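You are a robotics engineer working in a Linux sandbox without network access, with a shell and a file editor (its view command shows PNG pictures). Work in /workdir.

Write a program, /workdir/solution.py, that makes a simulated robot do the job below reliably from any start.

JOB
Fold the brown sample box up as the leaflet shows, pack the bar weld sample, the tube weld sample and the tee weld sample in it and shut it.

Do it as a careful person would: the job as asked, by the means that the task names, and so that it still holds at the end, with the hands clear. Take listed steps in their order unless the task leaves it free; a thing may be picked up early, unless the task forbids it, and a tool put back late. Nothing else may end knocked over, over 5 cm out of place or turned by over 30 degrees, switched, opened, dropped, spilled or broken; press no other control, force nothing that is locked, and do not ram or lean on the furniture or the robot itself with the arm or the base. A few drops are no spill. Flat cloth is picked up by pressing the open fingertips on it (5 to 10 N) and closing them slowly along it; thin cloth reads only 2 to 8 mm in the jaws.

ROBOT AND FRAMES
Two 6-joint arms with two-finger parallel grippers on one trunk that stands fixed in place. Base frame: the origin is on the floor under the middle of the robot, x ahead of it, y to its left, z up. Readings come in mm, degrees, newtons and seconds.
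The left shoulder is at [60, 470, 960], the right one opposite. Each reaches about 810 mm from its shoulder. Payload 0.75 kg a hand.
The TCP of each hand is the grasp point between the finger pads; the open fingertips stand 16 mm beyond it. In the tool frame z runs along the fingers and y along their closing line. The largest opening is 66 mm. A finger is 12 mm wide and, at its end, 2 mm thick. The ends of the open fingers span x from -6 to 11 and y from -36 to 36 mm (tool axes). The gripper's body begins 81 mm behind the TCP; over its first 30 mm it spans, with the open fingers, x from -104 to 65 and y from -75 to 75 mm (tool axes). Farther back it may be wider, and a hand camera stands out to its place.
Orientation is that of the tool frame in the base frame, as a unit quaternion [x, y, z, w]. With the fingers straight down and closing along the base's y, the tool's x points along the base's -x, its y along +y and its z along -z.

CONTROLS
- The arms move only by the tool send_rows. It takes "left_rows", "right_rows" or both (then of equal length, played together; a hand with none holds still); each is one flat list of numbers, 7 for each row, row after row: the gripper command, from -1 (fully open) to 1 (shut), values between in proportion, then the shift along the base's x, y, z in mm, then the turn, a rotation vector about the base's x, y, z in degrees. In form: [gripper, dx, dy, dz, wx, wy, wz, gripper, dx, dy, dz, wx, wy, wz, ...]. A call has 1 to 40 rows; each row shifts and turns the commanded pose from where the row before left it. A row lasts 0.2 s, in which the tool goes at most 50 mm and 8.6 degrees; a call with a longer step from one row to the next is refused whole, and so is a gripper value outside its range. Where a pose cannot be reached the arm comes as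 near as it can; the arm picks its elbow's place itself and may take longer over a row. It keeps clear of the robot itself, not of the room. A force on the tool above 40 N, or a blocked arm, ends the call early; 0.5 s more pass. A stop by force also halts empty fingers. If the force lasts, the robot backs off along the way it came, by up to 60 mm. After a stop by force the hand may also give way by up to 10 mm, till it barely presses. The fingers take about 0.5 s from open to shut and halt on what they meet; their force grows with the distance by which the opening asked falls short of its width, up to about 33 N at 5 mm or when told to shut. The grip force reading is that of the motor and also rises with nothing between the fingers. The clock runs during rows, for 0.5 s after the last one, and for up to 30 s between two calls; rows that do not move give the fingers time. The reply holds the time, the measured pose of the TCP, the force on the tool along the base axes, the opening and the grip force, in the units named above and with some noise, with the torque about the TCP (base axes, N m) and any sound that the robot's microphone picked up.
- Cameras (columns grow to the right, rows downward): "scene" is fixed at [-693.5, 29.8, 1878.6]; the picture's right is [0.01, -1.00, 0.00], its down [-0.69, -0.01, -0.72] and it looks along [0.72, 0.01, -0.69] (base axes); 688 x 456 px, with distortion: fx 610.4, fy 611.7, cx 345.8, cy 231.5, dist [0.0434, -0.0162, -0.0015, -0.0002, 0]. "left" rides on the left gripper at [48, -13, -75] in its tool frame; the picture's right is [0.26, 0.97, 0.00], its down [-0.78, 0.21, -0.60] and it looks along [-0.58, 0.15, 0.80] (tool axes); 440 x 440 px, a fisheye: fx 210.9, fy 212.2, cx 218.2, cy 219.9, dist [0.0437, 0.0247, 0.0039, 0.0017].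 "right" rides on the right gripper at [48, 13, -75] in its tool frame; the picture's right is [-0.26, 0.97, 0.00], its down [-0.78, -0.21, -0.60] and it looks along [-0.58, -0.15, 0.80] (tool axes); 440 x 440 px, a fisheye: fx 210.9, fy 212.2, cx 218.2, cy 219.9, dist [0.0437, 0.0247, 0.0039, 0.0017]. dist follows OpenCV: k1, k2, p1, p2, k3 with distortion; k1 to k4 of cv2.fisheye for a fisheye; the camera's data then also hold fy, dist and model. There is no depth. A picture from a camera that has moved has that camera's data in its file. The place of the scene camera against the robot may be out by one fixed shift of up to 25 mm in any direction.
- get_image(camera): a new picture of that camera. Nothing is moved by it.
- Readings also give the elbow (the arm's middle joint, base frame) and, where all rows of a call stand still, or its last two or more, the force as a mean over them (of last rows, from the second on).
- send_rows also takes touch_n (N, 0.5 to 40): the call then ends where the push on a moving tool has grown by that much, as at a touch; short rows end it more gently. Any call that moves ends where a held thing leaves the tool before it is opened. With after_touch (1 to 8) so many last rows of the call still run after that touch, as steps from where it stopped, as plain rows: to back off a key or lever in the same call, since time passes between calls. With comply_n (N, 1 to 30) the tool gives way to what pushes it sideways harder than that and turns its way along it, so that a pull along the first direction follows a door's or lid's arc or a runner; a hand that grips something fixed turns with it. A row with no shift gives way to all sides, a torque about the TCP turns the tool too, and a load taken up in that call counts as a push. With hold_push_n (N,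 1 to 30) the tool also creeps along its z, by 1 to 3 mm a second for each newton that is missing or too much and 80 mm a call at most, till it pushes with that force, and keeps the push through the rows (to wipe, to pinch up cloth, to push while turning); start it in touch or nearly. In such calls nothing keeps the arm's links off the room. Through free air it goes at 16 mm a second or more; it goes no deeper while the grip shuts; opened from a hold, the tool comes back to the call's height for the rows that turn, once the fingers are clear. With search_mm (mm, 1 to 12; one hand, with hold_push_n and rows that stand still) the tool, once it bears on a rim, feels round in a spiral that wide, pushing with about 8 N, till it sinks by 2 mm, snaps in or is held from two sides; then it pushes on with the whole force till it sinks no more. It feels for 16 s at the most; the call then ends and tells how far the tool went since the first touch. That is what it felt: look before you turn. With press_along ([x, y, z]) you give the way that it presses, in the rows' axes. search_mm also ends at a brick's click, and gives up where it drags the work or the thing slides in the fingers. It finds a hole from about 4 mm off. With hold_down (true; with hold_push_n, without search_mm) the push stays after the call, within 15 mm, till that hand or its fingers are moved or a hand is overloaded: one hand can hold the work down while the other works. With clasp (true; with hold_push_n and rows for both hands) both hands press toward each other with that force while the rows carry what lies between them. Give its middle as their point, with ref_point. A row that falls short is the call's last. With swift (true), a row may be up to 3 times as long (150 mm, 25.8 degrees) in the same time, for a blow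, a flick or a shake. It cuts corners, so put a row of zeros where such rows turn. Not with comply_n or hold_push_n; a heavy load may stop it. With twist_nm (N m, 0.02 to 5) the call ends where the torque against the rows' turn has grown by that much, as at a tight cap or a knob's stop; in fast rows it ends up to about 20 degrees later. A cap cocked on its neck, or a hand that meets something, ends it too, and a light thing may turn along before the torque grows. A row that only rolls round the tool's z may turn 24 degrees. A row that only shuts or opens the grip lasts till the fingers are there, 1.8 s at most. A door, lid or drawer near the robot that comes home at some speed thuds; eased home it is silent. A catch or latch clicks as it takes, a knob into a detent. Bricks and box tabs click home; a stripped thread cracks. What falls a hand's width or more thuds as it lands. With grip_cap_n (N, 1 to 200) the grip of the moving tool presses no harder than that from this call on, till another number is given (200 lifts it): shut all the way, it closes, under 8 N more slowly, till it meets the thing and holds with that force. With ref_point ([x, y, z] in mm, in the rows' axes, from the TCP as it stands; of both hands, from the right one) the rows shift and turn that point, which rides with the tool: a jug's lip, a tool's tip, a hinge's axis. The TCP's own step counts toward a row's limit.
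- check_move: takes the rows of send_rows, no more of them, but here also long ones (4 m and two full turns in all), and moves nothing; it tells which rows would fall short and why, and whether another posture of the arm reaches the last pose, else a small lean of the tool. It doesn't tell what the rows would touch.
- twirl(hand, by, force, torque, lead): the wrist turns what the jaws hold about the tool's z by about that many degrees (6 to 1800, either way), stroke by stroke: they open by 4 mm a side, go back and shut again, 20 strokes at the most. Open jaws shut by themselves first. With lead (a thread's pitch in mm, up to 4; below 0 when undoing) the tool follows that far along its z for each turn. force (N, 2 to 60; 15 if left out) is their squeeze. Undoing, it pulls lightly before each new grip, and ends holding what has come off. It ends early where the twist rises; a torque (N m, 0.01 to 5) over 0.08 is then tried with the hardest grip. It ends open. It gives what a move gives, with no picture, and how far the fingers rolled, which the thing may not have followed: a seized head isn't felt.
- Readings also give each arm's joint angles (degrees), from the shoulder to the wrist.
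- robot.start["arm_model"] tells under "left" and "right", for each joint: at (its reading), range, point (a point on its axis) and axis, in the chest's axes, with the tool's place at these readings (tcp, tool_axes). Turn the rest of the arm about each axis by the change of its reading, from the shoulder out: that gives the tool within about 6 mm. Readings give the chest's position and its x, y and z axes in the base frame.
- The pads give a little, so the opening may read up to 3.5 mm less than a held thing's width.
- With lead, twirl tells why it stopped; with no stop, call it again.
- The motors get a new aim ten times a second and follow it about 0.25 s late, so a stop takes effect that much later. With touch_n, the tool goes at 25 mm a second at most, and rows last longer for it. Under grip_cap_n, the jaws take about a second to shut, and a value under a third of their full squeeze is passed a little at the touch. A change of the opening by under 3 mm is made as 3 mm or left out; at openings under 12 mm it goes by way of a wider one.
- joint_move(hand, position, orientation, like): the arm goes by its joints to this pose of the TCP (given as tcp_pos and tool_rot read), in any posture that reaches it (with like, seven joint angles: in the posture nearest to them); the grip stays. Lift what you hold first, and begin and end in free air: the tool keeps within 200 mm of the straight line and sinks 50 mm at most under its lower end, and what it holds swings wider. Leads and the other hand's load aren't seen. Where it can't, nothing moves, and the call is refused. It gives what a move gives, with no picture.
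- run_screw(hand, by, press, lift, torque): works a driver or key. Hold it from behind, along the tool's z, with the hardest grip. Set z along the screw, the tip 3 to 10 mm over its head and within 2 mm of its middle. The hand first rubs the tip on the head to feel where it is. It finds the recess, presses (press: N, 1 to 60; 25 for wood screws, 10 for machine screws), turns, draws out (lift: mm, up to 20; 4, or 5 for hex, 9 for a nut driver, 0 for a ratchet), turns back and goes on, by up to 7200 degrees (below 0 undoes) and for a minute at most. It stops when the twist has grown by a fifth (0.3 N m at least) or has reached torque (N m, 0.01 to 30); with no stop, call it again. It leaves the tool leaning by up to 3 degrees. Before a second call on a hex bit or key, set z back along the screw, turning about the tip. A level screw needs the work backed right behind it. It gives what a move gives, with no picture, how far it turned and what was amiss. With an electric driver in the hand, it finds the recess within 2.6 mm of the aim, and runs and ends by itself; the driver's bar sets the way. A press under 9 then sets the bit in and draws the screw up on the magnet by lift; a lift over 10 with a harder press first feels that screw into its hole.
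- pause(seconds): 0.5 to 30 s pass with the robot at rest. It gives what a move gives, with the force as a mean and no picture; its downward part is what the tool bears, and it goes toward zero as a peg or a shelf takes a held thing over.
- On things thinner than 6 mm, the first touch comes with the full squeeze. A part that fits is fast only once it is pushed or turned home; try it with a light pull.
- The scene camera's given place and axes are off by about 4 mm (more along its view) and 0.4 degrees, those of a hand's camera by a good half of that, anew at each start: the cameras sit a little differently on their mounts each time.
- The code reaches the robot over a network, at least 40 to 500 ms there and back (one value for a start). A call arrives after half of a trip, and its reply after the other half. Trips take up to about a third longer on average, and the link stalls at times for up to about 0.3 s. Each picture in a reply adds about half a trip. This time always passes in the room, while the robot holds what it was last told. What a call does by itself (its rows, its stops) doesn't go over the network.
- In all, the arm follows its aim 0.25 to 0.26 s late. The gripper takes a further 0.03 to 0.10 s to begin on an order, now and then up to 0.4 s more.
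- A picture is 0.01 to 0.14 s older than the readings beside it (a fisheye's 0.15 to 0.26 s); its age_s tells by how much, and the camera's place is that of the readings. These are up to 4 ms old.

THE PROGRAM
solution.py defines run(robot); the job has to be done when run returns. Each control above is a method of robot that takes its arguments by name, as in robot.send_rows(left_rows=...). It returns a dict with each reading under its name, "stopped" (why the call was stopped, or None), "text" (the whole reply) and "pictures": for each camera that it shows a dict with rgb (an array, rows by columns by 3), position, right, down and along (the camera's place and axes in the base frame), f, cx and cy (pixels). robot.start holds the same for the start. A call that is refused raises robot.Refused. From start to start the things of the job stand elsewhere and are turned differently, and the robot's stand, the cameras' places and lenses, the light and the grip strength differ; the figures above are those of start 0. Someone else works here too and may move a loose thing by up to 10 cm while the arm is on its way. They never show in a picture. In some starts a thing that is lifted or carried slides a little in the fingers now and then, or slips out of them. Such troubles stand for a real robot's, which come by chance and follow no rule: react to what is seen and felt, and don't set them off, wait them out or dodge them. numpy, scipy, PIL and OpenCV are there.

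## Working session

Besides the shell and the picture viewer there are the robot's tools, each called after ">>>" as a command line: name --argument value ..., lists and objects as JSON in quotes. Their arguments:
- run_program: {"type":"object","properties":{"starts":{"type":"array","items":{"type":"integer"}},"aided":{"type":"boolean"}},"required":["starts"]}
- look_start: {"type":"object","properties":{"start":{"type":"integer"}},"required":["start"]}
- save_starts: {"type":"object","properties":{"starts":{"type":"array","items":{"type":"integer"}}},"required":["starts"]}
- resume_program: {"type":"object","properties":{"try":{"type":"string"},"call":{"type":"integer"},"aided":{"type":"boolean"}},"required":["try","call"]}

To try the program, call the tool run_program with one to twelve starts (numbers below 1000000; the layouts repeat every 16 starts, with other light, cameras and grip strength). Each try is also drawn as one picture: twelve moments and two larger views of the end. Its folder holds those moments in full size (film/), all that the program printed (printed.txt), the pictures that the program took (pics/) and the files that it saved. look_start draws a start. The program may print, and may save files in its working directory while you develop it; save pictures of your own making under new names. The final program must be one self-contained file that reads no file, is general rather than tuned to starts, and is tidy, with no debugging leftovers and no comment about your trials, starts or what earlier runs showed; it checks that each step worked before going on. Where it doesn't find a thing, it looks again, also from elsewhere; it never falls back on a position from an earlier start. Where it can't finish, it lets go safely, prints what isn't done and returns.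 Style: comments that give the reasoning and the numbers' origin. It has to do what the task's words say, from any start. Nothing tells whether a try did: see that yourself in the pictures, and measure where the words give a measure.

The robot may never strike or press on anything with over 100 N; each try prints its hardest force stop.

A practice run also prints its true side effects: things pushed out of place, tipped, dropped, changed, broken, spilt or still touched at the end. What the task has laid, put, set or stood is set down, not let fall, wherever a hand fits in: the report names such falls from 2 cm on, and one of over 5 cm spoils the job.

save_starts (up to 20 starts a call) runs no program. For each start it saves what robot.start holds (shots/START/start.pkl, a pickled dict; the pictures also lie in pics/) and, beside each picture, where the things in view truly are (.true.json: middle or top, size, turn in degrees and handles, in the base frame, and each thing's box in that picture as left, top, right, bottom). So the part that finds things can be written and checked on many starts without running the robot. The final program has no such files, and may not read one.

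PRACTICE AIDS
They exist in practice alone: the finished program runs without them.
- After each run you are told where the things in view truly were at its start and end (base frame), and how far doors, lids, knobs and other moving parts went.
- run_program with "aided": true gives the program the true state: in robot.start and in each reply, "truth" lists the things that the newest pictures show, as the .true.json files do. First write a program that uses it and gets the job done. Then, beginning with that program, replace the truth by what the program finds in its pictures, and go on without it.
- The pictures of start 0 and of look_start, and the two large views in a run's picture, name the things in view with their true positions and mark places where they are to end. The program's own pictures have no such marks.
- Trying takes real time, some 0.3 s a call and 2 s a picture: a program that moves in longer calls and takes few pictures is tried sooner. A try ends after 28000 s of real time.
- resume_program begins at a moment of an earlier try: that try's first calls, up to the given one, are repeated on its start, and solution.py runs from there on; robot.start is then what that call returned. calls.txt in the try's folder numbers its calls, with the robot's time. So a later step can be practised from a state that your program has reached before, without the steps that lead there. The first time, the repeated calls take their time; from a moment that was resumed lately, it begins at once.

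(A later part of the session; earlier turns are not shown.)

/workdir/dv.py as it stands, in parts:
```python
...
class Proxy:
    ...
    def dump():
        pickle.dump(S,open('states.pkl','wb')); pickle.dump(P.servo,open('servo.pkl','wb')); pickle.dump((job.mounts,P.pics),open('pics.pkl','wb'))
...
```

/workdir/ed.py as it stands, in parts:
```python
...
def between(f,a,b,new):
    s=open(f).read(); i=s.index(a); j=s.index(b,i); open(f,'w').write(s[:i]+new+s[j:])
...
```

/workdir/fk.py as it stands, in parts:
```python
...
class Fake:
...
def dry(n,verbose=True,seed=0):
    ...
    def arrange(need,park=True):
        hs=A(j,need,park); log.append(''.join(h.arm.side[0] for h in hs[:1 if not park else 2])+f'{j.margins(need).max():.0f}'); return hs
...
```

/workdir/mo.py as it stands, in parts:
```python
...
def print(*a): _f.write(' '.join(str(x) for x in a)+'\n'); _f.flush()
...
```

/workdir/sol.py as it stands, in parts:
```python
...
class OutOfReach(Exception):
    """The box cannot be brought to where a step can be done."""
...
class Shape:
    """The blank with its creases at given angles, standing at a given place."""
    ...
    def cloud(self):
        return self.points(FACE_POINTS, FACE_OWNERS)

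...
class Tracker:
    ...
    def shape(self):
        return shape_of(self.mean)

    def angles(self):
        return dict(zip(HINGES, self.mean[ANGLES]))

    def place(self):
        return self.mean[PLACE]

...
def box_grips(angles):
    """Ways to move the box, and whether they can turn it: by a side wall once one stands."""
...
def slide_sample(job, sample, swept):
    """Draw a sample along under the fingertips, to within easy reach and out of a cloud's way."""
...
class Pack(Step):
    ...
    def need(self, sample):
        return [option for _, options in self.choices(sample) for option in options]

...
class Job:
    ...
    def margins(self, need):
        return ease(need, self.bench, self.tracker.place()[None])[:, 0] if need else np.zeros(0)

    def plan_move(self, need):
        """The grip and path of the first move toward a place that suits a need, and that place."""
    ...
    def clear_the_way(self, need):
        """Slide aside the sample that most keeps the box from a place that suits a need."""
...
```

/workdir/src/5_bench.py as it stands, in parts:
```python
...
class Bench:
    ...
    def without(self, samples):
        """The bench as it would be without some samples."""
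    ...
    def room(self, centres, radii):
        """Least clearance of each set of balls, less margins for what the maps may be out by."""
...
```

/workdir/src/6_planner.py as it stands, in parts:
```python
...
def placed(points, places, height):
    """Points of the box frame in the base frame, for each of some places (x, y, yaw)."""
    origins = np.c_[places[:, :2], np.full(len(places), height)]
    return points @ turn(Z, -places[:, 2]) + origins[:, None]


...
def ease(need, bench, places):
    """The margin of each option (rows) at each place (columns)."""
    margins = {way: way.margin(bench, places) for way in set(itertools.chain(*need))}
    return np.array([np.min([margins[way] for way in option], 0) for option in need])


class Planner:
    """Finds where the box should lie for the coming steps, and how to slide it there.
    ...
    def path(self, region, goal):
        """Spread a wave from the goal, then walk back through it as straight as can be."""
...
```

```bash
cd /workdir; for n in 3 4 6 10 11 14 1; do cat /tmp/fk$n.txt | cut -c1-700; done; cat ed.py; cat build.sh; cat dv.py
```

```text
3 1004s 385c cpu16 |rs l26 >l(293,109,45) l33 |ls >l(432,80,38) l44 l11 |lbe lr4 |rbe lr1 |lfe >r(363,99,22) rl36 |rfe >l(348,218,14) lr35 |iw l35 >l(340,57,157) l35 |fw l30 |L >l(353,136,2) rl38 |lw >l(490,19,63) >r(531,-9,56) l42 l2 |rw l67 l29 |f l6 >r(422,15,14) l31 |B >l(388,139,7) l10 |P l40 l33 >l(325,97,-8) r36 |S lr21 !The box is folded, packed and shut.
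4 970s 369c cpu16 |ls l81 l56 |rs l27 >l(374,233,86) l43 |lbe >l(378,230,153) lr31 |rbe >l(362,172,10) lr38 |lfe lr16 |rfe >l(336,259,-5) lr34 |iw l41 l31 |fw l40 |L rl3 |lw >l(365,441,-24) l63 l25 |rw l4 >l(348,323,-129) l34 |f >l(375,140,-0) l41 l41 |B >l(322,450,-13) l26 |P l63 l60 >l(357,125,2) r33 |S lr14 !The box is folded, packed and shut.
6 1018s 386c cpu16 |ls l31 >l(405,192,49) l36 |rs >l(364,134,102) l54 l31 |lbe rl16 |rbe >l(351,127,18) lr30 |lfe rl17 |rfe >l(325,274,10) lr33 |iw l23 l16 |fw l18 |L >l(334,240,12) rl20 |lw >l(518,143,81) l39 l15 |rw l49 l20 |f >l(460,95,23) l32 l13 |B >r(506,-118,40) SLIDEr(525,-29>525,-179) >l(416,227,175) l27 |P >l(352,141,11) r40 >l(316,112,3) r37 r10 |S lr13 !The box is folded, packed and shut.
10 1081s 419c cpu21 |rs >l(298,193,26) l43 l24 |ls >l(390,236,49) l64 l10 |lbe >l(411,294,33) lr2 |rbe >l(342,280,40) lr21 |lfe >l(402,84,25) SLIDEr(548,21>587,-124) >l(402,84,25) SLIDEr(452,-31>452,39) >l(402,84,25) SLIDEl(452,39>501,88) >l(357,159,10) lr6 |rfe >l(325,294,10) lr31 |iw l23 l24 |fw l19 |L >l(339,252,6) rl31 |lw >l(346,508,-31) l35 l16 |rw >l(349,503,-0) l41 l23 |f l42 l44 |B >l(354,491,10) >l(382,549,-13) l0 |P l68 l67 >l(379,105,-41) r36 |S >l(330,179,-4) lr36 !The box is folded, packed and shut.
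11 966s 374c cpu13 |ls >l(377,186,51) l62 l23 |rs l3 >l(385,105,89) l44 |lbe rl16 |rbe >l(332,166,13) lr39 |lfe lr1 |rfe lr10 |iw >l(318,192,5) l35 >l(315,317,6) l37 |fw l27 |L >l(332,104,8) rl22 |lw >l(529,93,69) l38 l22 |rw l70 l20 |f >l(491,77,33) l35 l14 |B >l(382,114,5) l5 |P l33 r28 >l(336,89,-9) r37 |S lr5 !The box is folded, packed and shut.
14 958s 367c cpu13 |rs >l(289,163,27) l38 l15 |ls >l(396,221,50) l73 l20 |lbe >l(388,99,109) rl20 |rbe >l(348,175,11) lr37 |lfe lr4 |rfe lr9 |iw l17 >l(327,314,4) l34 |fw l32 |L >l(329,266,7) rl18 |lw >l(511,165,82) l32 l24 |rw l43 l39 |f >l(446,120,24) l30 l21 |B >l(379,128,4) l10 |P l65 r51 l6 |S lr12 !The box is folded, packed and shut.
1 922s 366c cpu18 |rs >l(313,164,1) l42 l19 |ls >l(433,166,39) l63 l22 |lbe lr20 |rbe lr29 |lfe >l(417,154,0) lr38 |rfe >l(357,257,-8) lr32 |iw l50 l28 |fw l50 |L rl6 |lw >l(401,350,-19) l55 l34 |rw l38 >l(477,206,49) l39 |f >l(384,129,-10) l47 l63 |B >l(373,256,-0) l35 |P >l(355,110,-22) r36 r31 r15 |S lr22 !The box is folded, packed and shut.
def sub(f,a,b):
    s=open(f).read(); assert s.count(a)==1,(f,a[:60],s.count(a)); open(f,'w').write(s.replace(a,b))
def between(f,a,b,new):
    s=open(f).read(); i=s.index(a); j=s.index(b,i); open(f,'w').write(s[:i]+new+s[j:])
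A,V,B,P,S,J=('/workdir/src/'+n+'.py' for n in '2_arm 4_vision 5_bench 6_planner 7_steps 8_job'.split())
#!/bin/bash
cd /workdir; cat src/[1-8]_*.py > sol.py; python3 -c "import sol" && wc -l sol.py
"""Development harness: logs against the truth, saves states for resume. Not part of the final program."""
import os; os.environ['OMP_NUM_THREADS']=os.environ['OPENBLAS_NUM_THREADS']='1'
import pickle,glob,traceback,time,sys,numpy as np,cv2
cv2.setNumThreads(1)
import sol; from sol import *
OUT=open('out.txt','w'); TR=open('trace.txt','w')
def say(*a): print(*a,file=OUT,flush=True); print('#',*a,file=TR,flush=True)
NAME=lambda n:n.replace('brown sample box ','').replace('brown sample ','').replace('lid wing','wing').replace('lid flap','flap')
AB=lambda n:''.join(w[0] for w in n.split()) if ' ' in n else n
f0=lambda v:','.join(f'{x:.0f}' for x in v); f1=lambda v:','.join(f'{x:.1f}' for x in v)
class Proxy:
    def __init__(s,r): s.r=r; s.start=r.start; s.Refused=r.Refused; s.n=0; s.T={}; s.shown={}; s.job=None; s.time=0; s.note(r.start); s.pics=[]; s.servo=[]
    def note(s,r):
        s.time=r.get('time',s.time)
        for t in r.get('truth') or []: s.T[NAME(t['name'])]=t
    def true(s): return {n:t['now'] for n,t in s.T.items() if 'now' in t}
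    def place(s): b=s.T['box']; return vec(*b['centre'][:2],b['yaw'])
    def diff(s):
        if 'box' not in s.T: return ''
        v={AB(n):round(a) for n,a in s.true().items()}; b=s.T['box']; v['@']=f0(s.place())+(f"t{b['tilt']}" if b['tilt'] else '')
        v.update({n[:3]:f0([*t['centre'],t['yaw']]) for n,t in s.T.items() if 'weld' in n or n=='leaflet'})
        ch={k:a for k,a in v.items() if (a!=s.shown.get(k) if isinstance(a,str) else abs(a-s.shown.get(k,0))>1)}; s.shown.update(ch)
        return ' '.join(f'{k}={a}' for k,a in ch.items())
    def __getattr__(s,f):
        def call(**kw):
            r=getattr(s.r,f)(**kw); s.n+=1; s.note(r); fr=sys._getframe(1); names=[]
            while fr and len(names)<2:
                if fr.f_code.co_name not in ('move','send','play','wait','picture','w','call'): names.append(fr.f_code.co_name+(f':{fr.f_lineno}' if not names else ''))
                fr=fr.f_back
            L=f'{s.n} '+names[0]
            if f=='send_rows':
                h='left' if 'left_rows' in kw else 'right'; a=s.job.arms[h]; s.job.link.readings=r; B=turn(Z,s.job.tracker.place()[2])
                L+=f" {h[0]} e{f0((forward(h,a.joints())[0]-a.aimed().tip)@B)} F{f0(vec(*r[h+'_wrist_force'])@B)} g{r[h+'_finger_gap']}"
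                s.servo.append((h,a.aim.copy(),inverse(h,a.told[0]+a.told[1]@TIP,a.told[1])+a.offsets,a.joints(),a.push.copy(),a.lead.copy(),a.bias.copy(),names[0],vec(*r[h+'_wrist_force'])))
            if f=='get_image': s.pics.append((s.n,kw['camera'],r['pictures'][kw['camera']],dict(s.T),pickle.dumps(s.job.tracker.__dict__))); L+=f' pic{len(s.pics)-1}'
            ex=[l[:170] for l in r['text'].split('\n') if l.startswith('heard') or 'out of reach' in l]+([r['stopped'][:80]] if r['stopped'] else [])
            print(L,*ex,s.diff(),file=TR,flush=True)
            if ex and not(r['stopped'] and 'left the tool' in r['stopped']): print(' ',s.n,*ex,file=OUT,flush=True)
            return r
        return call
def wrapm(cls,name,before=None,after=None):
    f=getattr(cls,name)
    def w(self,*a,**k):
        if before: before(self,*a)
        r=f(self,*a,**k)
        if after: after(self,r,*a)
        return r
    setattr(cls,name,w)
KEEP=('tries','bends','graspable','packed','start')
def run(robot):
    P=Proxy(robot); S={}; resumed=robot.start['time']>0.5
    if resumed:
        d=open('/workdir/cfg.txt').read().split(); old={}
        for f in [f for k in d for f in glob.glob(f'/workdir/runs/{k}*/states.pkl')]: old.update({(f,n):v for n,v in pickle.load(open(f,'rb')).items()})
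        key=min(old,key=lambda k:abs(old[k]['time']-robot.start['time'])+norm(vec(*old[k]['readings']['left_tcp_pos'])-robot.start['left_tcp_pos'])); st=old[key]; P.start=st['start']; P.n=key[1]; P.T={**st['T'],**P.T}; say('resume',key,st['time'],robot.start['time'])
    job=P.job=Job(P); total=len(job.steps); start=P.start
    def dump():
        pickle.dump(S,open('states.pkl','wb')); pickle.dump(P.servo,open('servo.pkl','wb')); pickle.dump((job.mounts,P.pics),open('pics.pkl','wb'))
    def errs():
        if 'box' not in P.T: return f'@{f0(job.tracker.place())} '+' '.join(f'{AB(n)}={a:.0f}' for n,a in job.tracker.angles().items() if abs(a)>5)
        e=job.tracker.place()-P.place(); e[2]=wrap(e[2]); e[:2]=e[:2]@turn(Z,P.place()[2])[:2,:2]; A=job.tracker.angles(); st=job.steps[0] if job.steps else None
        mine=[getattr(st,'name','')]+{Latch:['front wall','wall top','inner wall'],BendBack:['back wall'],Shut:['back wall','lid']}.get(type(st),[])
        return f'@{f0(P.place())} e{f0(e)} '+' '.join(f'{AB(n)}={a:.0f}({A[n]-a:+.0f})' for n,a in P.true().items() if n in mine or abs(A[n]-a)>7)
    def save(step):
        if hasattr(sol,'STOP') and sol.STOP(step): raise KeyboardInterrupt
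        S[P.n]=dict(time=P.time,T=dict(P.T),start={**start,'pictures':{k:{**v,'rgb':0} for k,v in start['pictures'].items()}},readings={k:v for k,v in job.link.readings.items() if k!='pictures'},tracker=pickle.dumps(job.tracker.__dict__),
            bench=(job.bench.inside.astype('f2'),job.bench.standing.astype('f2'),[tuple(x) for x in job.bench.samples]),arms=pickle.dumps({h:{k:v for k,v in a.__dict__.items() if k!='link'} for h,a in job.arms.items()}),busy=job.busy,left=len(job.steps),
            step={k:(v-1 if k=='tries' else pickle.loads(pickle.dumps(v))) for k,v in step.__dict__.items() if k in KEEP}); dump()
        say(f"[{P.n}] {P.time:.0f}s {AB(getattr(step,'name',type(step).__name__))}#{step.tries}")
    for cls in (Fold,RaiseFront,TurnEar,Latch,BendBack,Pack,Shut): wrapm(cls,'act',before=save)
    wrapm(Arm,'order',after=lambda s,r,*a:setattr(s,'told',r[1:]))
    wrapm(Job,'look',after=lambda s,r,*a:say('  look',P.n,errs()))
    wrapm(Job,'confirm',after=lambda s,r,*a:print('#  confirm',errs(),file=TR,flush=True))
    wrapm(Tracker,'observe',after=lambda s,r,v,*a:r or say('  unexplained',P.n,a))
    wrapm(Planner,'first_leg',after=lambda s,r,*a:say(f'  move {r[0].side[0]} {f0(job.tracker.place())} > {f0(r[1][-1])}'))
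    wrapm(Job,'arrange',after=lambda s,r,need,*a:print('#  hands',[(h.arm.side[0],f0(h.way.origin),int(h.way.flip[0])) for h in r if hasattr(h.way,'origin')],f'{s.margins(need).max():.0f}',file=TR,flush=True))
    def surveyed(s,r):
        say('survey',P.n,errs(),f'h{s.tracker.height():.1f}',f1(s.arms['left'].offsets),f1(s.arms['right'].offsets),[f0([*k.centre,k.heading,k.length,k.width]) for k in s.bench.samples],[n[:3]+f0([*t['centre'][:2],t['yaw']]) for n,t in P.T.items() if 'weld' in n])
    wrapm(Job,'survey',after=surveyed); sol.print=lambda t:(say('!',P.n,t),print(t))
    if resumed:
        job.tracker.__dict__.update(pickle.loads(st['tracker'])); b=job.bench=Bench.__new__(Bench); b.tracker=job.tracker; b.inside,b.standing=(x.astype('f4') for x in st['bench'][:2]); b.set_samples([Sample(*x) for x in st['bench'][2]])
        for h,d in pickle.loads(st['arms']).items(): job.arms[h].__dict__.update(d)
        job.link.readings=st['readings']; job.busy=st['busy']; job.steps=job.steps[-st['left']:]; job.steps[0].__dict__.update(st['step']); job.survey=lambda:None
    if os.path.exists('/workdir/tweak.py'): exec(open('/workdir/tweak.py').read(),{**vars(sol),'sol':sol,'job':job,'P':P,'say':say})
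    try: job.run()
    except KeyboardInterrupt: say('stop')
    except Exception: say(traceback.format_exc()[-900:])
    finally: dump(); say('end',P.n,f'{P.time:.0f}s cpu{time.process_time():.0f}',' '.join(f'{AB(n)}={a:.0f}' for n,a in P.true().items()))
```

```bash
cd /workdir; cat > /tmp/t0.py <<'E'
import sys; sys.path.insert(0,'/workdir')
from fk import *
C=Job.clear_the_way
def ctw(s,need):
    pickle.dump((s.tracker.__dict__,[tuple(x) for x in s.bench.samples]),open(f'/tmp/ctw{s.slides}.pkl','wb'))
    pl=Planner(s.bench,*box_grips(s.tracker.angles()))
    print('slides',s.slides,'reachable',(pl.hops<99).sum(),'room home',pl.room[pl.home],'best',ease(need,s.bench,pl.places[pl.hops<99]).max())
    for x in s.bench.samples:
        with s.bench.without([x]):
            pl=Planner(s.bench,*box_grips(s.tracker.angles()))
            print('  without',x.centre.round(),(pl.hops<99).sum(),ease(need,s.bench,pl.places[pl.hops<99]).max().round())
    if s.slides==4:
        import matplotlib; matplotlib.use('Agg'); import matplotlib.pyplot as p
        p.imshow(((s.bench.inside>0)*1+(s.bench.standing<0)*1+(s.bench.loose<0)*2).T,origin='lower',extent=(60,960,-720,900))
        c=s.tracker.shape().cloud(); p.plot(c[:,0],c[:,1],'r.'); c=placed(Shape(s.tracker.angles()).cloud(),np.array([(495,-71,-153.)]),740)[0]; p.plot(c[:,0],c[:,1],'w.'); p.savefig('/workdir/v/a.png',dpi=130); raise SystemExit
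    C(s,need)
Job.clear_the_way=ctw
dry(0)
E
OMP_NUM_THREADS=1 python3 /tmp/t0.py 2>&1 | tail -30
```

```text
slides 0 reachable 3 room home -21.0 best -50.60900000000002
  without [558.  15.] 3 -51.0
  without [ 570. -138.] 3 -51.0
  without [372.  21.] 2593 31.0
slides 1 reachable 3 room home -21.0 best -50.60900000000002
  without [558. 205.] 3 -51.0
  without [ 570. -138.] 3 -51.0
  without [372.  21.] 3097 31.0
slides 2 reachable 3 room home -21.0 best -50.60900000000002
  without [558. 205.] 3 -51.0
  without [ 570. -208.] 3 -51.0
  without [372.  21.] 4553 31.0
slides 3 reachable 1489 room home 0.0 best -50.60899999999997
  without [558. 205.] 4016 23.0
  without [ 570. -208.] 4557 33.0
  without [242.  96.] 4553 31.0
slides 4 reachable 2273 room home 0.0 best -18.570149584301923
  without [558. 205.] 5392 24.0
  without [ 619. -257.] 4557 33.0
  without [242.  96.] 5585 31.0
0 536s 207c cpu25 |rs >l(328,284,-118) l31 l4 |ls >l(334,165,-155) l57 l33 |lbe lr7 |rbe >l(378,40,-156) rl31 |lfe lr17 |rfe >l(412,52,-164) lr13 |iw l21 l6 |fw >l(396,72,-192) l16 |L >r(495,-71,-153) SLIDEl(558,15>558,205) >r(495,-71,-153) SLIDEr(570,-138>570,-208) >r(495,-71,-153) SLIDEl(372,21>242,96) >r(495,-71,-153) SLIDEr(570,-208>619,-257) .margins(need).max():.0f}'); return hs
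  File "/workdir/sol.py", line 2224, in arrange
    self.clear_the_way(need)
    ~~~~~~~~~~~~~~~~~~^^^^^^
  File "/tmp/t0.py", line 13, in ctw
    import matplotlib; matplotlib.use('Agg'); import matplotlib.pyplot as p
    ^^^^^^^^^^^^^^^^^
ModuleNotFoundError: No module named 'matplotlib'
```

```bash
cd /workdir; cat > e1.py <<'E'
from ed import *
between(J,'    def clear_the_way(self, need):','    def arrange(self, need','''    def clear_the_way(self, need):
        """Slide aside the sample that most keeps the box from a place that suits a need."""
        if not self.bench.samples or self.slides >= 10:
            raise OutOfReach()

        def prospect(absent):
            with self.bench.without(absent):
                planner = Planner(self.bench, *box_grips(self.tracker.angles()))
                places = planner.places[planner.hops < 99]
                return min(ease(need, self.bench, places).max() - self.caution, 15), len(places)

        (margin, _), sample = max(((prospect([sample]), sample) for sample in self.bench.samples), key=lambda p: p[0])
        with self.bench.without([sample] if margin >= 3 else self.bench.samples):
            places = np.array([self.tracker.place()])
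            if self.margins(need).max() < self.caution:
                _, path, goal = self.plan_move(need)
                places = np.r_[places, path, [goal]]
            option = need[ease(need, self.bench, places[-1:]).argmax()]
        height = self.tracker.height()
        swept = [placed(Shape(self.tracker.angles()).cloud(), places, height).reshape(-1, 3)]
        swept += [placed(way.balls - np.outer(way.radii, Z), places[-1:], height)[0] for way in option
                  if isinstance(way, Way)]
        self.slides += 1
        slide_sample(self, sample, np.concatenate(swept))

''')
E
python3 e1.py; ./build.sh; export OMP_NUM_THREADS=1; (python3 fk.py 0 > /tmp/fk0.txt &  python3 fk.py 10 >/tmp/fk10.txt; python3 fk.py 6 > /tmp/fk6.txt; wait); cat /tmp/fk0.txt /tmp/fk10.txt /tmp/fk6.txt
```

```text
2286 sol.py
0 1081s 424c cpu21 |rs >l(328,284,-118) l31 l4 |ls >l(334,165,-155) l57 l33 |lbe lr7 |rbe >l(378,40,-156) rl31 |lfe lr17 |rfe >l(412,52,-164) lr13 |iw l21 l6 |fw >l(396,72,-192) l16 |L >l(360,124,-348) SLIDEl(372,21>537,116) >l(390,79,-356) rl34 |lw >l(407,23,-370) l49 >l(395,21,-378) SLIDEl(537,116>604,98) >l(395,21,-378) l3 |rw l8 !To fold up the right wing: the left arm would fall short; looking again. >l(439,-47,-339) >r(432,-47,-331) l29 |f l31 >r(404,-4,-344) l19 |B >l(384,57,-374) >l(388,39,-380) l1 |P r46 l13 >l(351,135,-350) l60 |S lr8 !The box is folded, packed and shut.
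10 996s 383c cpu17 |rs >l(298,193,26) l43 l24 |ls >l(390,236,49) l64 l10 |lbe >l(411,294,33) lr2 |rbe >l(342,280,40) lr21 |lfe >l(372,174,10) SLIDEr(452,-31>558,-137) >l(372,174,10) lr16 |rfe >l(340,294,10) lr38 |iw l28 l16 |fw l24 |L >l(339,252,6) rl31 |lw >l(511,209,82) l37 l27 |rw l39 l21 |f >l(351,207,1) l32 l29 |B >l(374,128,3) l3 |P l60 r27 l8 |S lr13 !The box is folded, packed and shut.
6 1018s 386c cpu20 |ls l31 >l(405,192,49) l36 |rs >l(364,134,102) l54 l31 |lbe rl16 |rbe >l(351,127,18) lr30 |lfe rl17 |rfe >l(325,274,10) lr33 |iw l23 l16 |fw l18 |L >l(334,240,12) rl20 |lw >l(518,143,81) l39 l15 |rw l49 l20 |f >l(460,95,23) l32 l13 |B >l(416,227,175) SLIDEr(525,-29>525,-179) >l(416,227,175) l27 |P >l(352,141,11) r40 >l(316,112,3) r37 r10 |S lr13 !The box is folded, packed and shut.
```

>>> run_program --starts '[0,6,10,2,3,5,7,8]' --aided true

```text
start 0: the program ran to its end; ended at 1389 s after 793 calls; force stops 0; side effects: wj sample tee on the floor; wj sample butt on the floor; picture: runs/061_start0/film.png
truly, at the start (base frame, mm): brown sample box middle [283.0, 299.0, 741.0], turned -118.0 degrees; bar weld sample middle [558.0, 15.0, 748.0], turned 141.0 degrees; brown sample box inside top [284.0, 298.0, 743.0], turned -118.0 degrees; tube weld sample middle [570.0, -138.0, 750.0], turned -153.0 degrees; tee weld sample middle [372.0, 21.0, 750.0], turned -37.0 degrees; brown sample box back wall middle [376.0, 250.0, 741.0], turned to -0.0 degrees (shut 90.0, open 0.0); brown sample box right back ear middle [322.0, 148.0, 741.0], turned to 0.0 degrees (shut 90.0, open 0.0); brown sample box lid middle [465.0, 202.0, 741.0], turned to 0.0 degrees (shut 90.0, open 0.0); brown sample box right lid wing middle [418.0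, 108.0, 741.0], turned to 0.0 degrees (shut 90.0, open 0.0); brown sample box right side middle [229.0, 197.0, 741.0], turned to 0.0 degrees (shut 90.0, open 0.0); brown sample box left back ear middle [430.0, 352.0, 741.0], turned to 0.0 degrees (shut 90.0, open 0.0); brown sample box left lid wing middle [517.0, 294.0, 741.0], turned to 0.0 degrees (shut 90.0, open 0.0); brown sample box left side middle [337.0, 401.0, 741.0], turned to 0.0 degrees (shut 90.0, open 0.0); brown sample box lid flap middle [550.0, 157.0, 741.0], turned to 0.0 degrees (shut 90.0, open 0.0); brown sample box front wall middle [189.0, 349.0, 741.0], turned to -0.0 degrees (shut 90.0, open 0.0); brown sample box wall top middle [165.0, 362.0, 741.0], turned to -0.0 degrees (shut 90.0, open 0.0)
truly, at the end (base frame, mm): brown sample box middle [405.0, 22.0, 741.0], turned -37.0 degrees; bar weld sample middle [898.0, -325.0, 12.0], turned -83.0 degrees; brown sample box inside top [406.0, 23.0, 743.0], turned -37.0 degrees; tube weld sample middle [401.0, 15.0, 753.0], turned -128.0 degrees; tee weld sample middle [426.0, -14.0, 10.0], turned -173.0 degrees; brown sample box left lid wing middle [445.0, 218.0, 825.0], turned to 87.8 degrees (shut 90.0, open 0.0); leaflet middle [623.0, 422.0, 873.0], turned -36.0 degrees; brown sample box lid flap middle [557.0, 220.0, 867.0], turned to 65.6 degrees (shut 90.0, open 0.0)
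truly, parts that move: brown sample box back wall turns from 90 (shut) to 0 (open) degrees: -0 at the start, -2.6 to 80.6 on the way, 32.4 at the end; brown sample box right back ear turns from 90 (shut) to 0 (open) degrees: 0 at the start, -21.3 to 146 on the way, 84.6 at the end; brown sample box lid turns from 90 (shut) to 0 (open) degrees: 0 at the start, -0.8 to 1.2 on the way, -0.8 at the end; brown sample box right lid wing turns from 90 (shut) to 0 (open) degrees: 0 at the start, 0 to 159.5 on the way, 87 at the end; brown sample box right side turns from 90 (shut) to 0 (open) degrees: 0 at the start, 0 to 145.7 on the way, 89.6 at the end; brown sample box left back ear turns from 90 (shut) to 0 (open) degrees: 0 at the start, -22.1 to 147.6 on the way, 85.9 at the end; brown sample box left lid wing turns from 90 (shut) to 0 (open) degrees: 0 at the start, 0 to 152.4 on the way, 87.8 at the end; brown sample box left side turns from 90 (shut) to 0 (open) degrees: 0 at the start, 0 to 146.1 on the way, 90.4 at the end
To fold up the inner wall: the box is not where it was seen; looking again.
Stopped: it did not work in 14 tries. Not done: pack the three weld samples; shut the lid.

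start 6: the program ran to its end; ended at 1145 s after 563 calls; force stops 1, the hardest at 40 N; side effects: none; picture: runs/061_start6/film.png
truly, at the start (base frame, mm): brown sample box middle [352.0, 190.0, 741.0], turned 49.0 degrees; bar weld sample middle [613.0, -79.0, 748.0], turned -22.0 degrees; brown sample box inside top [350.0, 191.0, 743.0], turned 49.0 degrees; tube weld sample middle [525.0, -29.0, 750.0], turned 65.0 degrees; tee weld sample middle [419.0, -110.0, 750.0], turned -42.0 degrees; brown sample box left front ear middle [356.0, 32.0, 741.0], turned to -0.0 degrees (shut 90.0, open 0.0); brown sample box front wall middle [431.0, 120.0, 741.0], turned to -0.0 degrees (shut 90.0, open 0.0); brown sample box right side middle [428.0, 277.0, 741.0], turned to 0.0 degrees (shut 90.0, open 0.0); brown sample box wall top middle [452.0, 102.0, 741.0], turned to -0.0 degrees (shut 90.0, open 0.0); brown sample box back wall middle [272.0, 260.0, 741.0], turned to -0.0 degrees (shut 90.0, open 0.0); brown sample box left side middle [275.0, 103.0, 741.0], turned to 0.0 degrees (shut 90.0, open 0.0); brown sample box right front ear middle [509.0, 206.0, 741.0], turned to -0.0 degrees (shut 90.0, open 0.0); brown sample box inner wall middle [472.0, 85.0, 741.0], turned to 0.0 degrees (shut 90.0, open 0.0); brown sample box right back ear middle [349.0, 346.0, 741.0], turned to 0.0 degrees (shut 90.0, open 0.0); brown sample box left back ear middle [196.0, 173.0, 741.0], turned to 0.0 degrees (shut 90.0, open 0.0); brown sample box lid middle [197.0, 326.0, 741.0], turned to 0.0 degrees (shut 90.0, open 0.0)
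truly, at the end (base frame, mm): brown sample box middle [322.0, 105.0, 741.0], turned -10.0 degrees; bar weld sample middle [373.0, 99.0, 751.0], turned 80.0 degrees; brown sample box inside top [322.0, 106.0, 743.0], turned -10.0 degrees; tube weld sample middle [321.0, 102.0, 753.0], turned -100.0 degrees; tee weld sample middle [276.0, 115.0, 753.0], turned 80.0 degrees; brown sample box lid flap middle [342.0, 220.0, 945.0], turned to 35.3 degrees (shut 90.0, open 0.0); brown sample box lid middle [342.0, 224.0, 852.0], turned to 39.9 degrees (shut 90.0, open 0.0); brown sample box left lid wing middle [253.0, 221.0, 857.0], turned to 87.5 degrees (shut 90.0, open 0.0); brown sample box right lid wing middle [426.0, 191.0, 857.0], turned to 88.0 degrees (shut 90.0, open 0.0); brown sample box back wall middle [339.0, 202.0, 759.0], turned to 45.8 degrees (shut 90.0, open 0.0); brown sample box left back ear middle [271.0, 194.0, 766.0], turned to 86.0 degrees (shut 90.0, open 0.0)
truly, parts that move: brown sample box left front ear turns from 90 (shut) to 0 (open) degrees: -0 at the start, -18.6 to 148 on the way, 89.6 at the end; brown sample box front wall turns from 90 (shut) to 0 (open) degrees: -0 at the start, -1.2 to 90.6 on the way, 89.4 at the end; brown sample box right side turns from 90 (shut) to 0 (open) degrees: 0 at the start, 0 to 147.5 on the way, 89.1 at the end; brown sample box wall top turns from 90 (shut) to 0 (open) degrees: -0 at the start, -0.4 to 83.8 on the way, 82.6 at the end; brown sample box back wall turns from 90 (shut) to 0 (open) degrees: -0 at the start, -2 to 89.8 on the way, 45.8 at the end; brown sample box left side turns from 90 (shut) to 0 (open) degrees: 0 at the start, 0 to 144.6 on the way, 89 at the end; brown sample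 box right front ear turns from 90 (shut) to 0 (open) degrees: -0 at the start, -26 to 148.1 on the way, 89.6 at the end; brown sample box inner wall turns from 90 (shut) to 0 (open) degrees: 0 at the start, 0 to 141.3 on the way, 96.4 at the end
To shut the lid: stopped in row 7 (right hand): the force on the tool passed its limit at 40 N (the readings are from after the stop); the commanded pose is now the measured one; looking again.
Stopped: the box is not to be recognised. Not done: shut the lid.

start 10: the program ran to its end; ended at 1224 s after 639 calls; force stops 2, the hardest at 49 N; side effects: none; picture: runs/061_start10/film.png
truly, at the start (base frame, mm): brown sample box middle [433.0, 253.0, 741.0], turned 26.0 degrees; bar weld sample middle [548.0, 21.0, 748.0], turned -129.0 degrees; brown sample box inside top [432.0, 254.0, 743.0], turned 26.0 degrees; tube weld sample middle [452.0, -31.0, 750.0], turned -51.0 degrees; tee weld sample middle [618.0, 71.0, 750.0], turned 143.0 degrees; brown sample box back wall middle [386.0, 348.0, 741.0], turned to -0.0 degrees (shut 90.0, open 0.0); brown sample box right back ear middle [490.0, 398.0, 742.0], turned to 0.0 degrees (shut 90.0, open 0.0); brown sample box left back ear middle [283.0, 296.0, 741.0], turned to 0.0 degrees (shut 90.0, open 0.0); brown sample box lid middle [342.0, 438.0, 741.0], turned to 0.0 degrees (shut 90.0, open 0.0); brown sample box right side middle [537.0, 304.0, 741.0], turned to -0.0 degrees (shut 90.0, open 0.0); brown sample box left side middle [330.0, 201.0, 741.0], turned to -0.0 degrees (shut 90.0, open 0.0); brown sample box right lid wing middle [435.0, 487.0, 741.0], turned to 0.0 degrees (shut 90.0, open 0.0); brown sample box left lid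 wing middle [246.0, 394.0, 741.0], turned to 0.0 degrees (shut 90.0, open 0.0); brown sample box front wall middle [480.0, 158.0, 741.0], turned to -0.0 degrees (shut 90.0, open 0.0); brown sample box wall top middle [492.0, 133.0, 741.0], turned to -0.0 degrees (shut 90.0, open 0.0); brown sample box right front ear middle [584.0, 208.0, 742.0], turned to -0.0 degrees (shut 90.0, open 0.0)
truly, at the end (base frame, mm): brown sample box middle [366.0, 154.0, 741.0], turned -4.0 degrees; bar weld sample middle [413.0, 142.0, 751.0], turned -94.0 degrees; brown sample box inside top [366.0, 156.0, 743.0], turned -4.0 degrees; tube weld sample middle [319.0, 155.0, 753.0], turned 87.0 degrees; tee weld sample middle [365.0, 147.0, 753.0], turned 86.0 degrees; brown sample box lid flap middle [370.0, 216.0, 944.0], turned to -4.6 degrees (shut 90.0, open 0.0); brown sample box lid middle [372.0, 243.0, 852.0], turned to 55.8 degrees (shut 90.0, open 0.0); brown sample box left lid wing middle [283.0, 230.0, 850.0], turned to 87.8 degrees (shut 90.0, open 0.0); brown sample box right lid wing middle [458.0, 218.0, 850.0], turned to 87.7 degrees (shut 90.0, open 0.0); brown sample box left back ear middle [307.0, 238.0, 766.0], turned to 86.7 degrees (shut 90.0, open 0.0); brown sample box back wall middle [372.0, 251.0, 760.0], turned to 51.3 degrees (shut 90.0, open 0.0); brown sample box right back ear middle [436.0, 229.0, 766.0], turned to 86.6 degrees (shut 90.0, open 0.0)
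truly, parts that move: brown sample box back wall turns from 90 (shut) to 0 (open) degrees: -0 at the start, -1.5 to 88.3 on the way, 51.3 at the end; brown sample box right back ear turns from 90 (shut) to 0 (open) degrees: 0 at the start, -20.9 to 146.9 on the way, 86.6 at the end; brown sample box left back ear turns from 90 (shut) to 0 (open) degrees: 0 at the start, -23.5 to 148.2 on the way, 86.7 at the end; brown sample box lid turns from 90 (shut) to 0 (open) degrees: 0 at the start, -0.5 to 93.1 on the way, 55.8 at the end; brown sample box right side turns from 90 (shut) to 0 (open) degrees: -0 at the start, -0 to 145.5 on the way, 89.4 at the end; brown sample box left side turns from 90 (shut) to 0 (open) degrees: -0 at the start, -0 to 146.5 on the way, 89.5 at the end; brown sample box right lid wing turns from 90 (shut) to 0 (open) degrees: 0 at the start, 0 to 160.3 on the way, 87.7 at the end; brown sample box left lid wing turns from 90 (shut) to 0 (open) degrees: 0 at the start, 0 to 156.3 on the way, 87.8 at the end
To fold up the flap: stopped in row 2 (left hand): the force on the tool passed its limit at 49 N (the readings are from after the stop); the commanded pose is now the measured one; looking again.
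To shut the lid: stopped in row 8 (right hand): the force on the tool passed its limit at 40 N (the readings are from after the stop); the commanded pose is now the measured one; looking again.
Stopped: the lid has sprung open, and its wings would now jam on the ears. Not done: shut the lid.

start 2: the program ran to its end; ended at 1294 s after 583 calls; force stops 0; side effects: none; picture: runs/061_start2/film.png
truly, at the start (base frame, mm): brown sample box middle [468.0, 6.0, 741.0], turned -8.0 degrees; bar weld sample middle [605.0, -251.0, 748.0], turned 0.0 degrees; brown sample box inside top [468.0, 8.0, 743.0], turned -8.0 degrees; tube weld sample middle [627.0, -157.0, 750.0], turned -109.0 degrees; tee weld sample middle [462.0, -240.0, 750.0], turned -28.0 degrees; brown sample box left back ear middle [368.0, 126.0, 741.0], turned to 0.0 degrees (shut 90.0, open 0.0); brown sample box left side middle [353.0, 22.0, 741.0], turned to 0.0 degrees (shut 90.0, open 0.0); brown sample box back wall middle [482.0, 111.0, 741.0], turned to -0.0 degrees (shut 90.0, open 0.0); brown sample box left lid wing middle [391.0, 228.0, 741.0], turned to 0.0 degrees (shut 90.0, open 0.0); brown sample box left front ear middle [339.0, -85.0, 741.0], turned to -0.0 degrees (shut 90.0, open 0.0); brown sample box lid middle [495.0, 211.0, 741.0], turned to 0.0 degrees (shut 90.0, open 0.0); brown sample box front wall middle [454.0, -98.0, 741.0], turned to -0.0 degrees (shut 90.0, open 0.0); brown sample box wall top middle [450.0, -126.0, 741.0], turned to -0.0 degrees (shut 90.0, open 0.0); brown sample box right back ear middle [596.0, 95.0, 741.0], turned to 0.0 degrees (shut 90.0, open 0.0); brown sample box right side middle [583.0, -9.0, 741.0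], turned to 0.0 degrees (shut 90.0, open 0.0); brown sample box inner wall middle [447.0, -152.0, 741.0], turned to 0.0 degrees (shut 90.0, open 0.0)
truly, at the end (base frame, mm): brown sample box middle [418.0, 119.0, 741.0], turned -26.0 degrees; bar weld sample middle [452.0, 109.0, 751.0], turned 64.0 degrees; brown sample box inside top [419.0, 120.0, 743.0], turned -26.0 degrees; tube weld sample middle [409.0, 116.0, 753.0], turned -114.0 degrees; tee weld sample middle [368.0, 146.0, 753.0], turned -112.0 degrees; brown sample box lid flap middle [496.0, 277.0, 921.0], turned to -1.5 degrees (shut 90.0, open 0.0); brown sample box left lid wing middle [394.0, 279.0, 837.0], turned to 72.5 degrees (shut 90.0, open 0.0); brown sample box lid middle [484.0, 253.0, 829.0], turned to 56.1 degrees (shut 90.0, open 0.0); brown sample box left back ear middle [395.0, 220.0, 766.0], turned to 85.9 degrees (shut 90.0, open 0.0)
truly, parts that move: brown sample box left back ear turns from 90 (shut) to 0 (open) degrees: 0 at the start, -21.9 to 148.2 on the way, 85.9 at the end; brown sample box left side turns from 90 (shut) to 0 (open) degrees: 0 at the start, 0 to 145.8 on the way, 88.8 at the end; brown sample box back wall turns from 90 (shut) to 0 (open) degrees: -0 at the start, -2.1 to 90.3 on the way, 17.5 at the end; brown sample box left lid wing turns from 90 (shut) to 0 (open) degrees: 0 at the start, 0 to 149.5 on the way, 72.5 at the end; brown sample box left front ear turns from 90 (shut) to 0 (open) degrees: -0 at the start, -21.6 to 148 on the way, 89.6 at the end; brown sample box lid turns from 90 (shut) to 0 (open) degrees: 0 at the start, -0.9 to 101.7 on the way, 56.1 at the end; brown sample box front wall turns from 90 (shut) to 0 (open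) degrees: -0 at the start, -2.6 to 90.6 on the way, 89.4 at the end; brown sample box wall top turns from 90 (shut) to 0 (open) degrees: -0 at the start, -0.7 to 84.6 on the way, 83.4 at the end
To fold up the right wing: the left arm fell short; looking again.
To pack the three weld samples: the sample is not in the jaws; looking again.
Stopped: the lid has sprung open, and its wings would now jam on the ears. Not done: shut the lid.

start 3: the program ran to its end; ended at 511 s after 258 calls; force stops 1, the hardest at 40 N; side effects: none; picture: runs/061_start3/film.png
truly, at the start (base frame, mm): brown sample box middle [321.0, 294.0, 741.0], turned 45.0 degrees; bar weld sample middle [582.0, 143.0, 748.0], turned 106.0 degrees; brown sample box inside top [320.0, 296.0, 743.0], turned 45.0 degrees; tube weld sample middle [545.0, 249.0, 750.0], turned 34.0 degrees; tee weld sample middle [452.0, -155.0, 750.0], turned -48.0 degrees; brown sample box left front ear middle [315.0, 137.0, 741.0], turned to -0.0 degrees (shut 90.0, open 0.0); brown sample box right back ear middle [329.0, 450.0, 741.0], turned to 0.0 degrees (shut 90.0, open 0.0); brown sample box right side middle [403.0, 376.0, 741.0], turned to 0.0 degrees (shut 90.0, open 0.0); leaflet middle [606.0, 467.0, 873.0], turned -55.0 degrees; brown sample box left side middle [239.0, 213.0, 741.0], turned to 0.0 degrees (shut 90.0, open 0.0); brown sample box right lid wing middle [248.0, 517.0, 741.0], turned to 0.0 degrees (shut 90.0, open 0.0); brown sample box inner wall middle [434.0, 181.0, 741.0], turned to 0.0 degrees (shut 90.0, open 0.0); brown sample box back wall middle [247.0, 369.0, 741.0], turned to -0.0 degrees (shut 90.0, open 0.0); brown sample box wall top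 middle [415.0, 200.0, 741.0], turned to -0.0 degrees (shut 90.0, open 0.0); brown sample box front wall middle [396.0, 219.0, 741.0], turned to -0.0 degrees (shut 90.0, open 0.0); brown sample box right front ear middle [479.0, 300.0, 741.0], turned to -0.0 degrees (shut 90.0, open 0.0)
truly, at the end (base frame, mm): brown sample box middle [418.0, 108.0, 748.0], turned 121.0 degrees; bar weld sample middle [582.0, 143.0, 748.0], turned 106.0 degrees; brown sample box inside top [417.0, 107.0, 749.0], turned 121.0 degrees; tube weld sample middle [550.0, 254.0, 750.0], turned 33.0 degrees; tee weld sample middle [452.0, -155.0, 750.0], turned -48.0 degrees; leaflet middle [606.0, 467.0, 873.0], turned -55.0 degrees
truly, parts that move: brown sample box left front ear turns from 90 (shut) to 0 (open) degrees: -0 at the start, -16.3 to 146.7 on the way, 83 at the end; brown sample box right back ear turns from 90 (shut) to 0 (open) degrees: 0 at the start, -19.7 to 147.4 on the way, 84.5 at the end; brown sample box right side turns from 90 (shut) to 0 (open) degrees: 0 at the start, 0 to 144.9 on the way, 83.3 at the end; brown sample box left side turns from 90 (shut) to 0 (open) degrees: 0 at the start, 0 to 143.7 on the way, 83.4 at the end; brown sample box right lid wing turns from 90 (shut) to 0 (open) degrees: 0 at the start, 0 to 0.2 on the way, 0.2 at the end; brown sample box inner wall turns from 90 (shut) to 0 (open) degrees: 0 at the start, 0 to 46.6 on the way, 19.6 at the end; brown sample box back wall turns from 90 (shut) to 0 (open) degrees: -0 at the start, -0.5 to 6.5 on the way, 1.9 at the end; brown sample box wall top turns from 90 (shut) to 0 (open) degrees: -0 at the start, -1.1 to 12.2 on the way, -1.1 at the end
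To fold up the right side: stopped in row 11 (left hand): the force on the tool passed its limit at 40 N (the readings are from after the stop); the commanded pose is now the measured one; looking again.
To fold up the inner wall: stopped in row 32 (left hand): the arm was blocked; the commanded pose is now the measured one; looking again.
Stopped: the box is not to be recognised. Not done: fold up the inner wall; fold up the front wall; roll the inner wall over and latch it; fold up the left wing; fold up the right wing; fold up the flap; fold up the back wall; pack the three weld samples; shut the lid.

start 5: the program ran to its end; ended at 1150 s after 571 calls; force stops 0; side effects: none; picture: runs/061_start5/film.png
truly, at the start (base frame, mm): brown sample box middle [324.0, 59.0, 741.0], turned -24.0 degrees; bar weld sample middle [313.0, -291.0, 748.0], turned -168.0 degrees; brown sample box inside top [325.0, 60.0, 743.0], turned -24.0 degrees; tube weld sample middle [298.0, -203.0, 750.0], turned 168.0 degrees; tee weld sample middle [554.0, -235.0, 750.0], turned 178.0 degrees; brown sample box left side middle [218.0, 106.0, 741.0], turned to 0.0 degrees (shut 90.0, open 0.0); brown sample box right front ear middle [386.0, -87.0, 741.0], turned to -0.0 degrees (shut 90.0, open 0.0); brown sample box front wall middle [281.0, -38.0, 741.0], turned to -0.0 degrees (shut 90.0, open 0.0); brown sample box back wall middle [367.0, 155.0, 741.0], turned to -0.0 degrees (shut 90.0, open 0.0); brown sample box left front ear middle [175.0, 7.0, 741.0], turned to -0.0 degrees (shut 90.0, open 0.0); brown sample box wall top middle [270.0, -63.0, 741.0], turned to -0.0 degrees (shut 90.0, open 0.0); brown sample box left back ear middle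 [261.0, 202.0, 741.0], turned to 0.0 degrees (shut 90.0, open 0.0); brown sample box inner wall middle [259.0, -88.0, 741.0], turned to 0.0 degrees (shut 90.0, open 0.0); brown sample box right side middle [430.0, 12.0, 741.0], turned to 0.0 degrees (shut 90.0, open 0.0); brown sample box right back ear middle [472.0, 108.0, 741.0], turned to 0.0 degrees (shut 90.0, open 0.0); brown sample box lid middle [408.0, 247.0, 741.0], turned to 0.0 degrees (shut 90.0, open 0.0)
truly, at the end (base frame, mm): brown sample box middle [392.0, 123.0, 741.0], turned -12.0 degrees; bar weld sample middle [440.0, 115.0, 751.0], turned 79.0 degrees; brown sample box inside top [392.0, 124.0, 743.0], turned -12.0 degrees; tube weld sample middle [348.0, 132.0, 753.0], turned 78.0 degrees; tee weld sample middle [395.0, 122.0, 753.0], turned -102.0 degrees; brown sample box lid flap middle [406.0, 189.0, 944.0], turned to 23.2 degrees (shut 90.0, open 0.0); brown sample box left lid wing middle [322.0, 216.0, 852.0], turned to 87.7 degrees (shut 90.0, open 0.0); brown sample box lid middle [411.0, 216.0, 853.0], turned to 52.2 degrees (shut 90.0, open 0.0); brown sample box left back ear middle [345.0, 214.0, 766.0], turned to 86.4 degrees (shut 90.0, open 0.0); brown sample box right lid wing middle [494.0, 180.0, 852.0], turned to 87.1 degrees (shut 90.0, open 0.0)
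truly, parts that move: brown sample box left side turns from 90 (shut) to 0 (open) degrees: 0 at the start, 0 to 147.6 on the way, 89.3 at the end; brown sample box right front ear turns from 90 (shut) to 0 (open) degrees: -0 at the start, -22.4 to 138.9 on the way, 89.6 at the end; brown sample box front wall turns from 90 (shut) to 0 (open) degrees: -0 at the start, -2.6 to 90.6 on the way, 89.4 at the end; brown sample box back wall turns from 90 (shut) to 0 (open) degrees: -0 at the start, -1.9 to 90.1 on the way, 50.3 at the end; brown sample box left front ear turns from 90 (shut) to 0 (open) degrees: -0 at the start, -26.6 to 147.6 on the way, 89.6 at the end; brown sample box wall top turns from 90 (shut) to 0 (open) degrees: -0 at the start, -0.5 to 89.8 on the way, 87.8 at the end; brown sample box left back ear turns from 90 (shut) to 0 (open) degrees: 0 at the start, -27 to 147.9 on the way, 86.4 at the end; brown sample box inner wall turns from 90 (shut) to 0 (open) degrees: 0 at the start, 0 to 146.1 on the way, 91.4 at the end
To fold up the right side: the left arm fell short; looking again.
To fold up the right side: the left arm fell short; looking again.
Stopped: the lid has sprung open, and its wings would now jam on the ears. Not done: shut the lid.

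start 7: the program ran to its end; ended at 1183 s after 583 calls; force stops 0; side effects: none; picture: runs/061_start7/film.png
truly, at the start (base frame, mm): brown sample box middle [474.0, 31.0, 741.0], turned 12.0 degrees; bar weld sample middle [509.0, -228.0, 748.0], turned 30.0 degrees; brown sample box inside top [474.0, 33.0, 743.0], turned 12.0 degrees; tube weld sample middle [392.0, -259.0, 750.0], turned 177.0 degrees; tee weld sample middle [554.0, -343.0, 750.0], turned -90.0 degrees; brown sample box left back ear middle [339.0, 110.0, 741.0], turned to 0.0 degrees (shut 90.0, open 0.0); brown sample box left side middle [361.0, 7.0, 741.0], turned to 0.0 degrees (shut 90.0, open 0.0); brown sample box back wall middle [452.0, 135.0, 741.0], turned to -0.0 degrees (shut 90.0, open 0.0); brown sample box left lid wing middle [327.0, 214.0, 741.0], turned to 0.0 degrees (shut 90.0, open 0.0); brown sample box left front ear middle [383.0, -98.0, 741.0], turned to -0.0 degrees (shut 90.0, open 0.0); brown sample box inner wall middle [507.0, -126.0, 741.0], turned to 0.0 degrees (shut 90.0, open 0.0); brown sample box lid middle [431.0, 233.0, 741.0], turned to 0.0 degrees (shut 90.0, open 0.0); brown sample box wall top middle [502.0, -99.0, 741.0], turned to -0.0 degrees (shut 90.0, open 0.0); brown sample box front wall middle [496.0, -72.0, 741.0], turned to -0.0 degrees (shut 90.0, open 0.0); brown sample box right back ear middle [565.0, 158.0, 741.0], turned to 0.0 degrees (shut 90.0, open 0.0); brown sample box right side middle [587.0, 55.0, 741.0], turned to 0.0 degrees (shut 90.0, open 0.0)
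truly, at the end (base frame, mm): brown sample box middle [420.0, 116.0, 741.0], turned -27.0 degrees; bar weld sample middle [373.0, 127.0, 751.0], turned 64.0 degrees; brown sample box inside top [421.0, 118.0, 743.0], turned -27.0 degrees; tube weld sample middle [421.0, 123.0, 753.0], turned 61.0 degrees; tee weld sample middle [460.0, 97.0, 753.0], turned -117.0 degrees; brown sample box left lid wing middle [373.0, 219.0, 850.0], turned to 87.8 degrees (shut 90.0, open 0.0); brown sample box lid flap middle [448.0, 172.0, 944.0], turned to -4.7 degrees (shut 90.0, open 0.0); brown sample box lid middle [460.0, 196.0, 852.0], turned to 56.0 degrees (shut 90.0, open 0.0); brown sample box left back ear middle [398.0, 216.0, 766.0], turned to 86.9 degrees (shut 90.0, open 0.0)
truly, parts that move: brown sample box left back ear turns from 90 (shut) to 0 (open) degrees: 0 at the start, -21.1 to 147.4 on the way, 86.9 at the end; brown sample box left side turns from 90 (shut) to 0 (open) degrees: 0 at the start, 0 to 145.7 on the way, 89.8 at the end; brown sample box back wall turns from 90 (shut) to 0 (open) degrees: -0 at the start, -2.1 to 90.5 on the way, 51.1 at the end; brown sample box left lid wing turns from 90 (shut) to 0 (open) degrees: 0 at the start, 0 to 154.4 on the way, 87.8 at the end; brown sample box left front ear turns from 90 (shut) to 0 (open) degrees: -0 at the start, -20.8 to 147.8 on the way, 89.6 at the end; brown sample box inner wall turns from 90 (shut) to 0 (open) degrees: 0 at the start, 0 to 144.1 on the way, 93 at the end; brown sample box lid turns from 90 (shut) to 0 (open) degrees: 0 at the start, -0.7 to 92.8 on the way, 56 at the end; brown sample box wall top turns from 90 (shut) to 0 (open) degrees: -0 at the start, -0.6 to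 87.4 on the way, 86.1 at the end
To pack the three weld samples: the sample is not in the jaws; looking again.
To pack the three weld samples: the sample is not in the jaws; looking again.
Stopped: the lid has sprung open, and its wings would now jam on the ears. Not done: shut the lid.

start 8: the program ran to its end; ended at 1125 s after 552 calls; force stops 0; side effects: none; picture: runs/061_start8/film.png
truly, at the start (base frame, mm): brown sample box middle [462.0, 74.0, 741.0], turned -11.0 degrees; bar weld sample middle [601.0, -328.0, 748.0], turned 69.0 degrees; brown sample box inside top [463.0, 75.0, 743.0], turned -11.0 degrees; tube weld sample middle [398.0, -207.0, 750.0], turned 180.0 degrees; tee weld sample middle [522.0, -233.0, 750.0], turned -79.0 degrees; brown sample box left side middle [349.0, 97.0, 741.0], turned to 0.0 degrees (shut 90.0, open 0.0); brown sample box left front ear middle [328.0, -9.0, 741.0], turned to -0.0 degrees (shut 90.0, open 0.0); brown sample box front wall middle [441.0, -30.0, 741.0], turned to -0.0 degrees (shut 90.0, open 0.0); brown sample box left back ear middle [370.0, 200.0, 741.0], turned to 0.0 degrees (shut 90.0, open 0.0); brown sample box wall top middle [436.0, -57.0, 741.0], turned to -0.0 degrees (shut 90.0, open 0.0); brown sample box inner wall middle [431.0, -83.0, 741.0], turned to 0.0 degrees (shut 90.0, open 0.0); brown sample box back wall middle [483.0, 177.0, 741.0], turned to -0.0 degrees (shut 90.0, open 0.0); brown sample box right side middle [576.0, 51.0, 741.0], turned to 0.0 degrees (shut 90.0, open 0.0); brown sample box right front ear middle [554.0, -55.0, 741.0], turned to -0.0 degrees (shut 90.0, open 0.0); brown sample box left lid wing middle [401.0, 300.0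, 741.0], turned to 0.0 degrees (shut 90.0, open 0.0); brown sample box right back ear middle [597.0, 154.0, 741.0], turned to 0.0 degrees (shut 90.0, open 0.0)
truly, at the end (base frame, mm): brown sample box middle [432.0, 133.0, 741.0], turned -25.0 degrees; bar weld sample middle [384.0, 140.0, 751.0], turned 64.0 degrees; brown sample box inside top [433.0, 134.0, 743.0], turned -25.0 degrees; tube weld sample middle [475.0, 114.0, 753.0], turned 64.0 degrees; tee weld sample middle [434.0, 131.0, 753.0], turned -115.0 degrees; brown sample box left lid wing middle [385.0, 240.0, 852.0], turned to 87.7 degrees (shut 90.0, open 0.0); brown sample box lid flap middle [461.0, 193.0, 943.0], turned to 24.9 degrees (shut 90.0, open 0.0); brown sample box lid middle [473.0, 219.0, 853.0], turned to 52.1 degrees (shut 90.0, open 0.0); brown sample box left back ear middle [408.0, 233.0, 766.0], turned to 86.7 degrees (shut 90.0, open 0.0)
truly, parts that move: brown sample box left side turns from 90 (shut) to 0 (open) degrees: 0 at the start, 0 to 146.8 on the way, 89.6 at the end; brown sample box left front ear turns from 90 (shut) to 0 (open) degrees: -0 at the start, -24.3 to 147.8 on the way, 89.6 at the end; brown sample box front wall turns from 90 (shut) to 0 (open) degrees: -0 at the start, -2 to 90.6 on the way, 89.4 at the end; brown sample box left back ear turns from 90 (shut) to 0 (open) degrees: 0 at the start, -24.6 to 147.9 on the way, 86.7 at the end; brown sample box wall top turns from 90 (shut) to 0 (open) degrees: -0 at the start, -0.5 to 86.3 on the way, 85.3 at the end; brown sample box inner wall turns from 90 (shut) to 0 (open) degrees: 0 at the start, 0 to 147.9 on the way, 93.8 at the end; brown sample box back wall turns from 90 (shut) to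 0 (open) degrees: -0 at the start, -2 to 86.7 on the way, 50.5 at the end; brown sample box right side turns from 90 (shut) to 0 (open) degrees: 0 at the start, 0 to 144.3 on the way, 89.1 at the end
Stopped: the lid has sprung open, and its wings would now jam on the ears. Not done: shut the lid.
```

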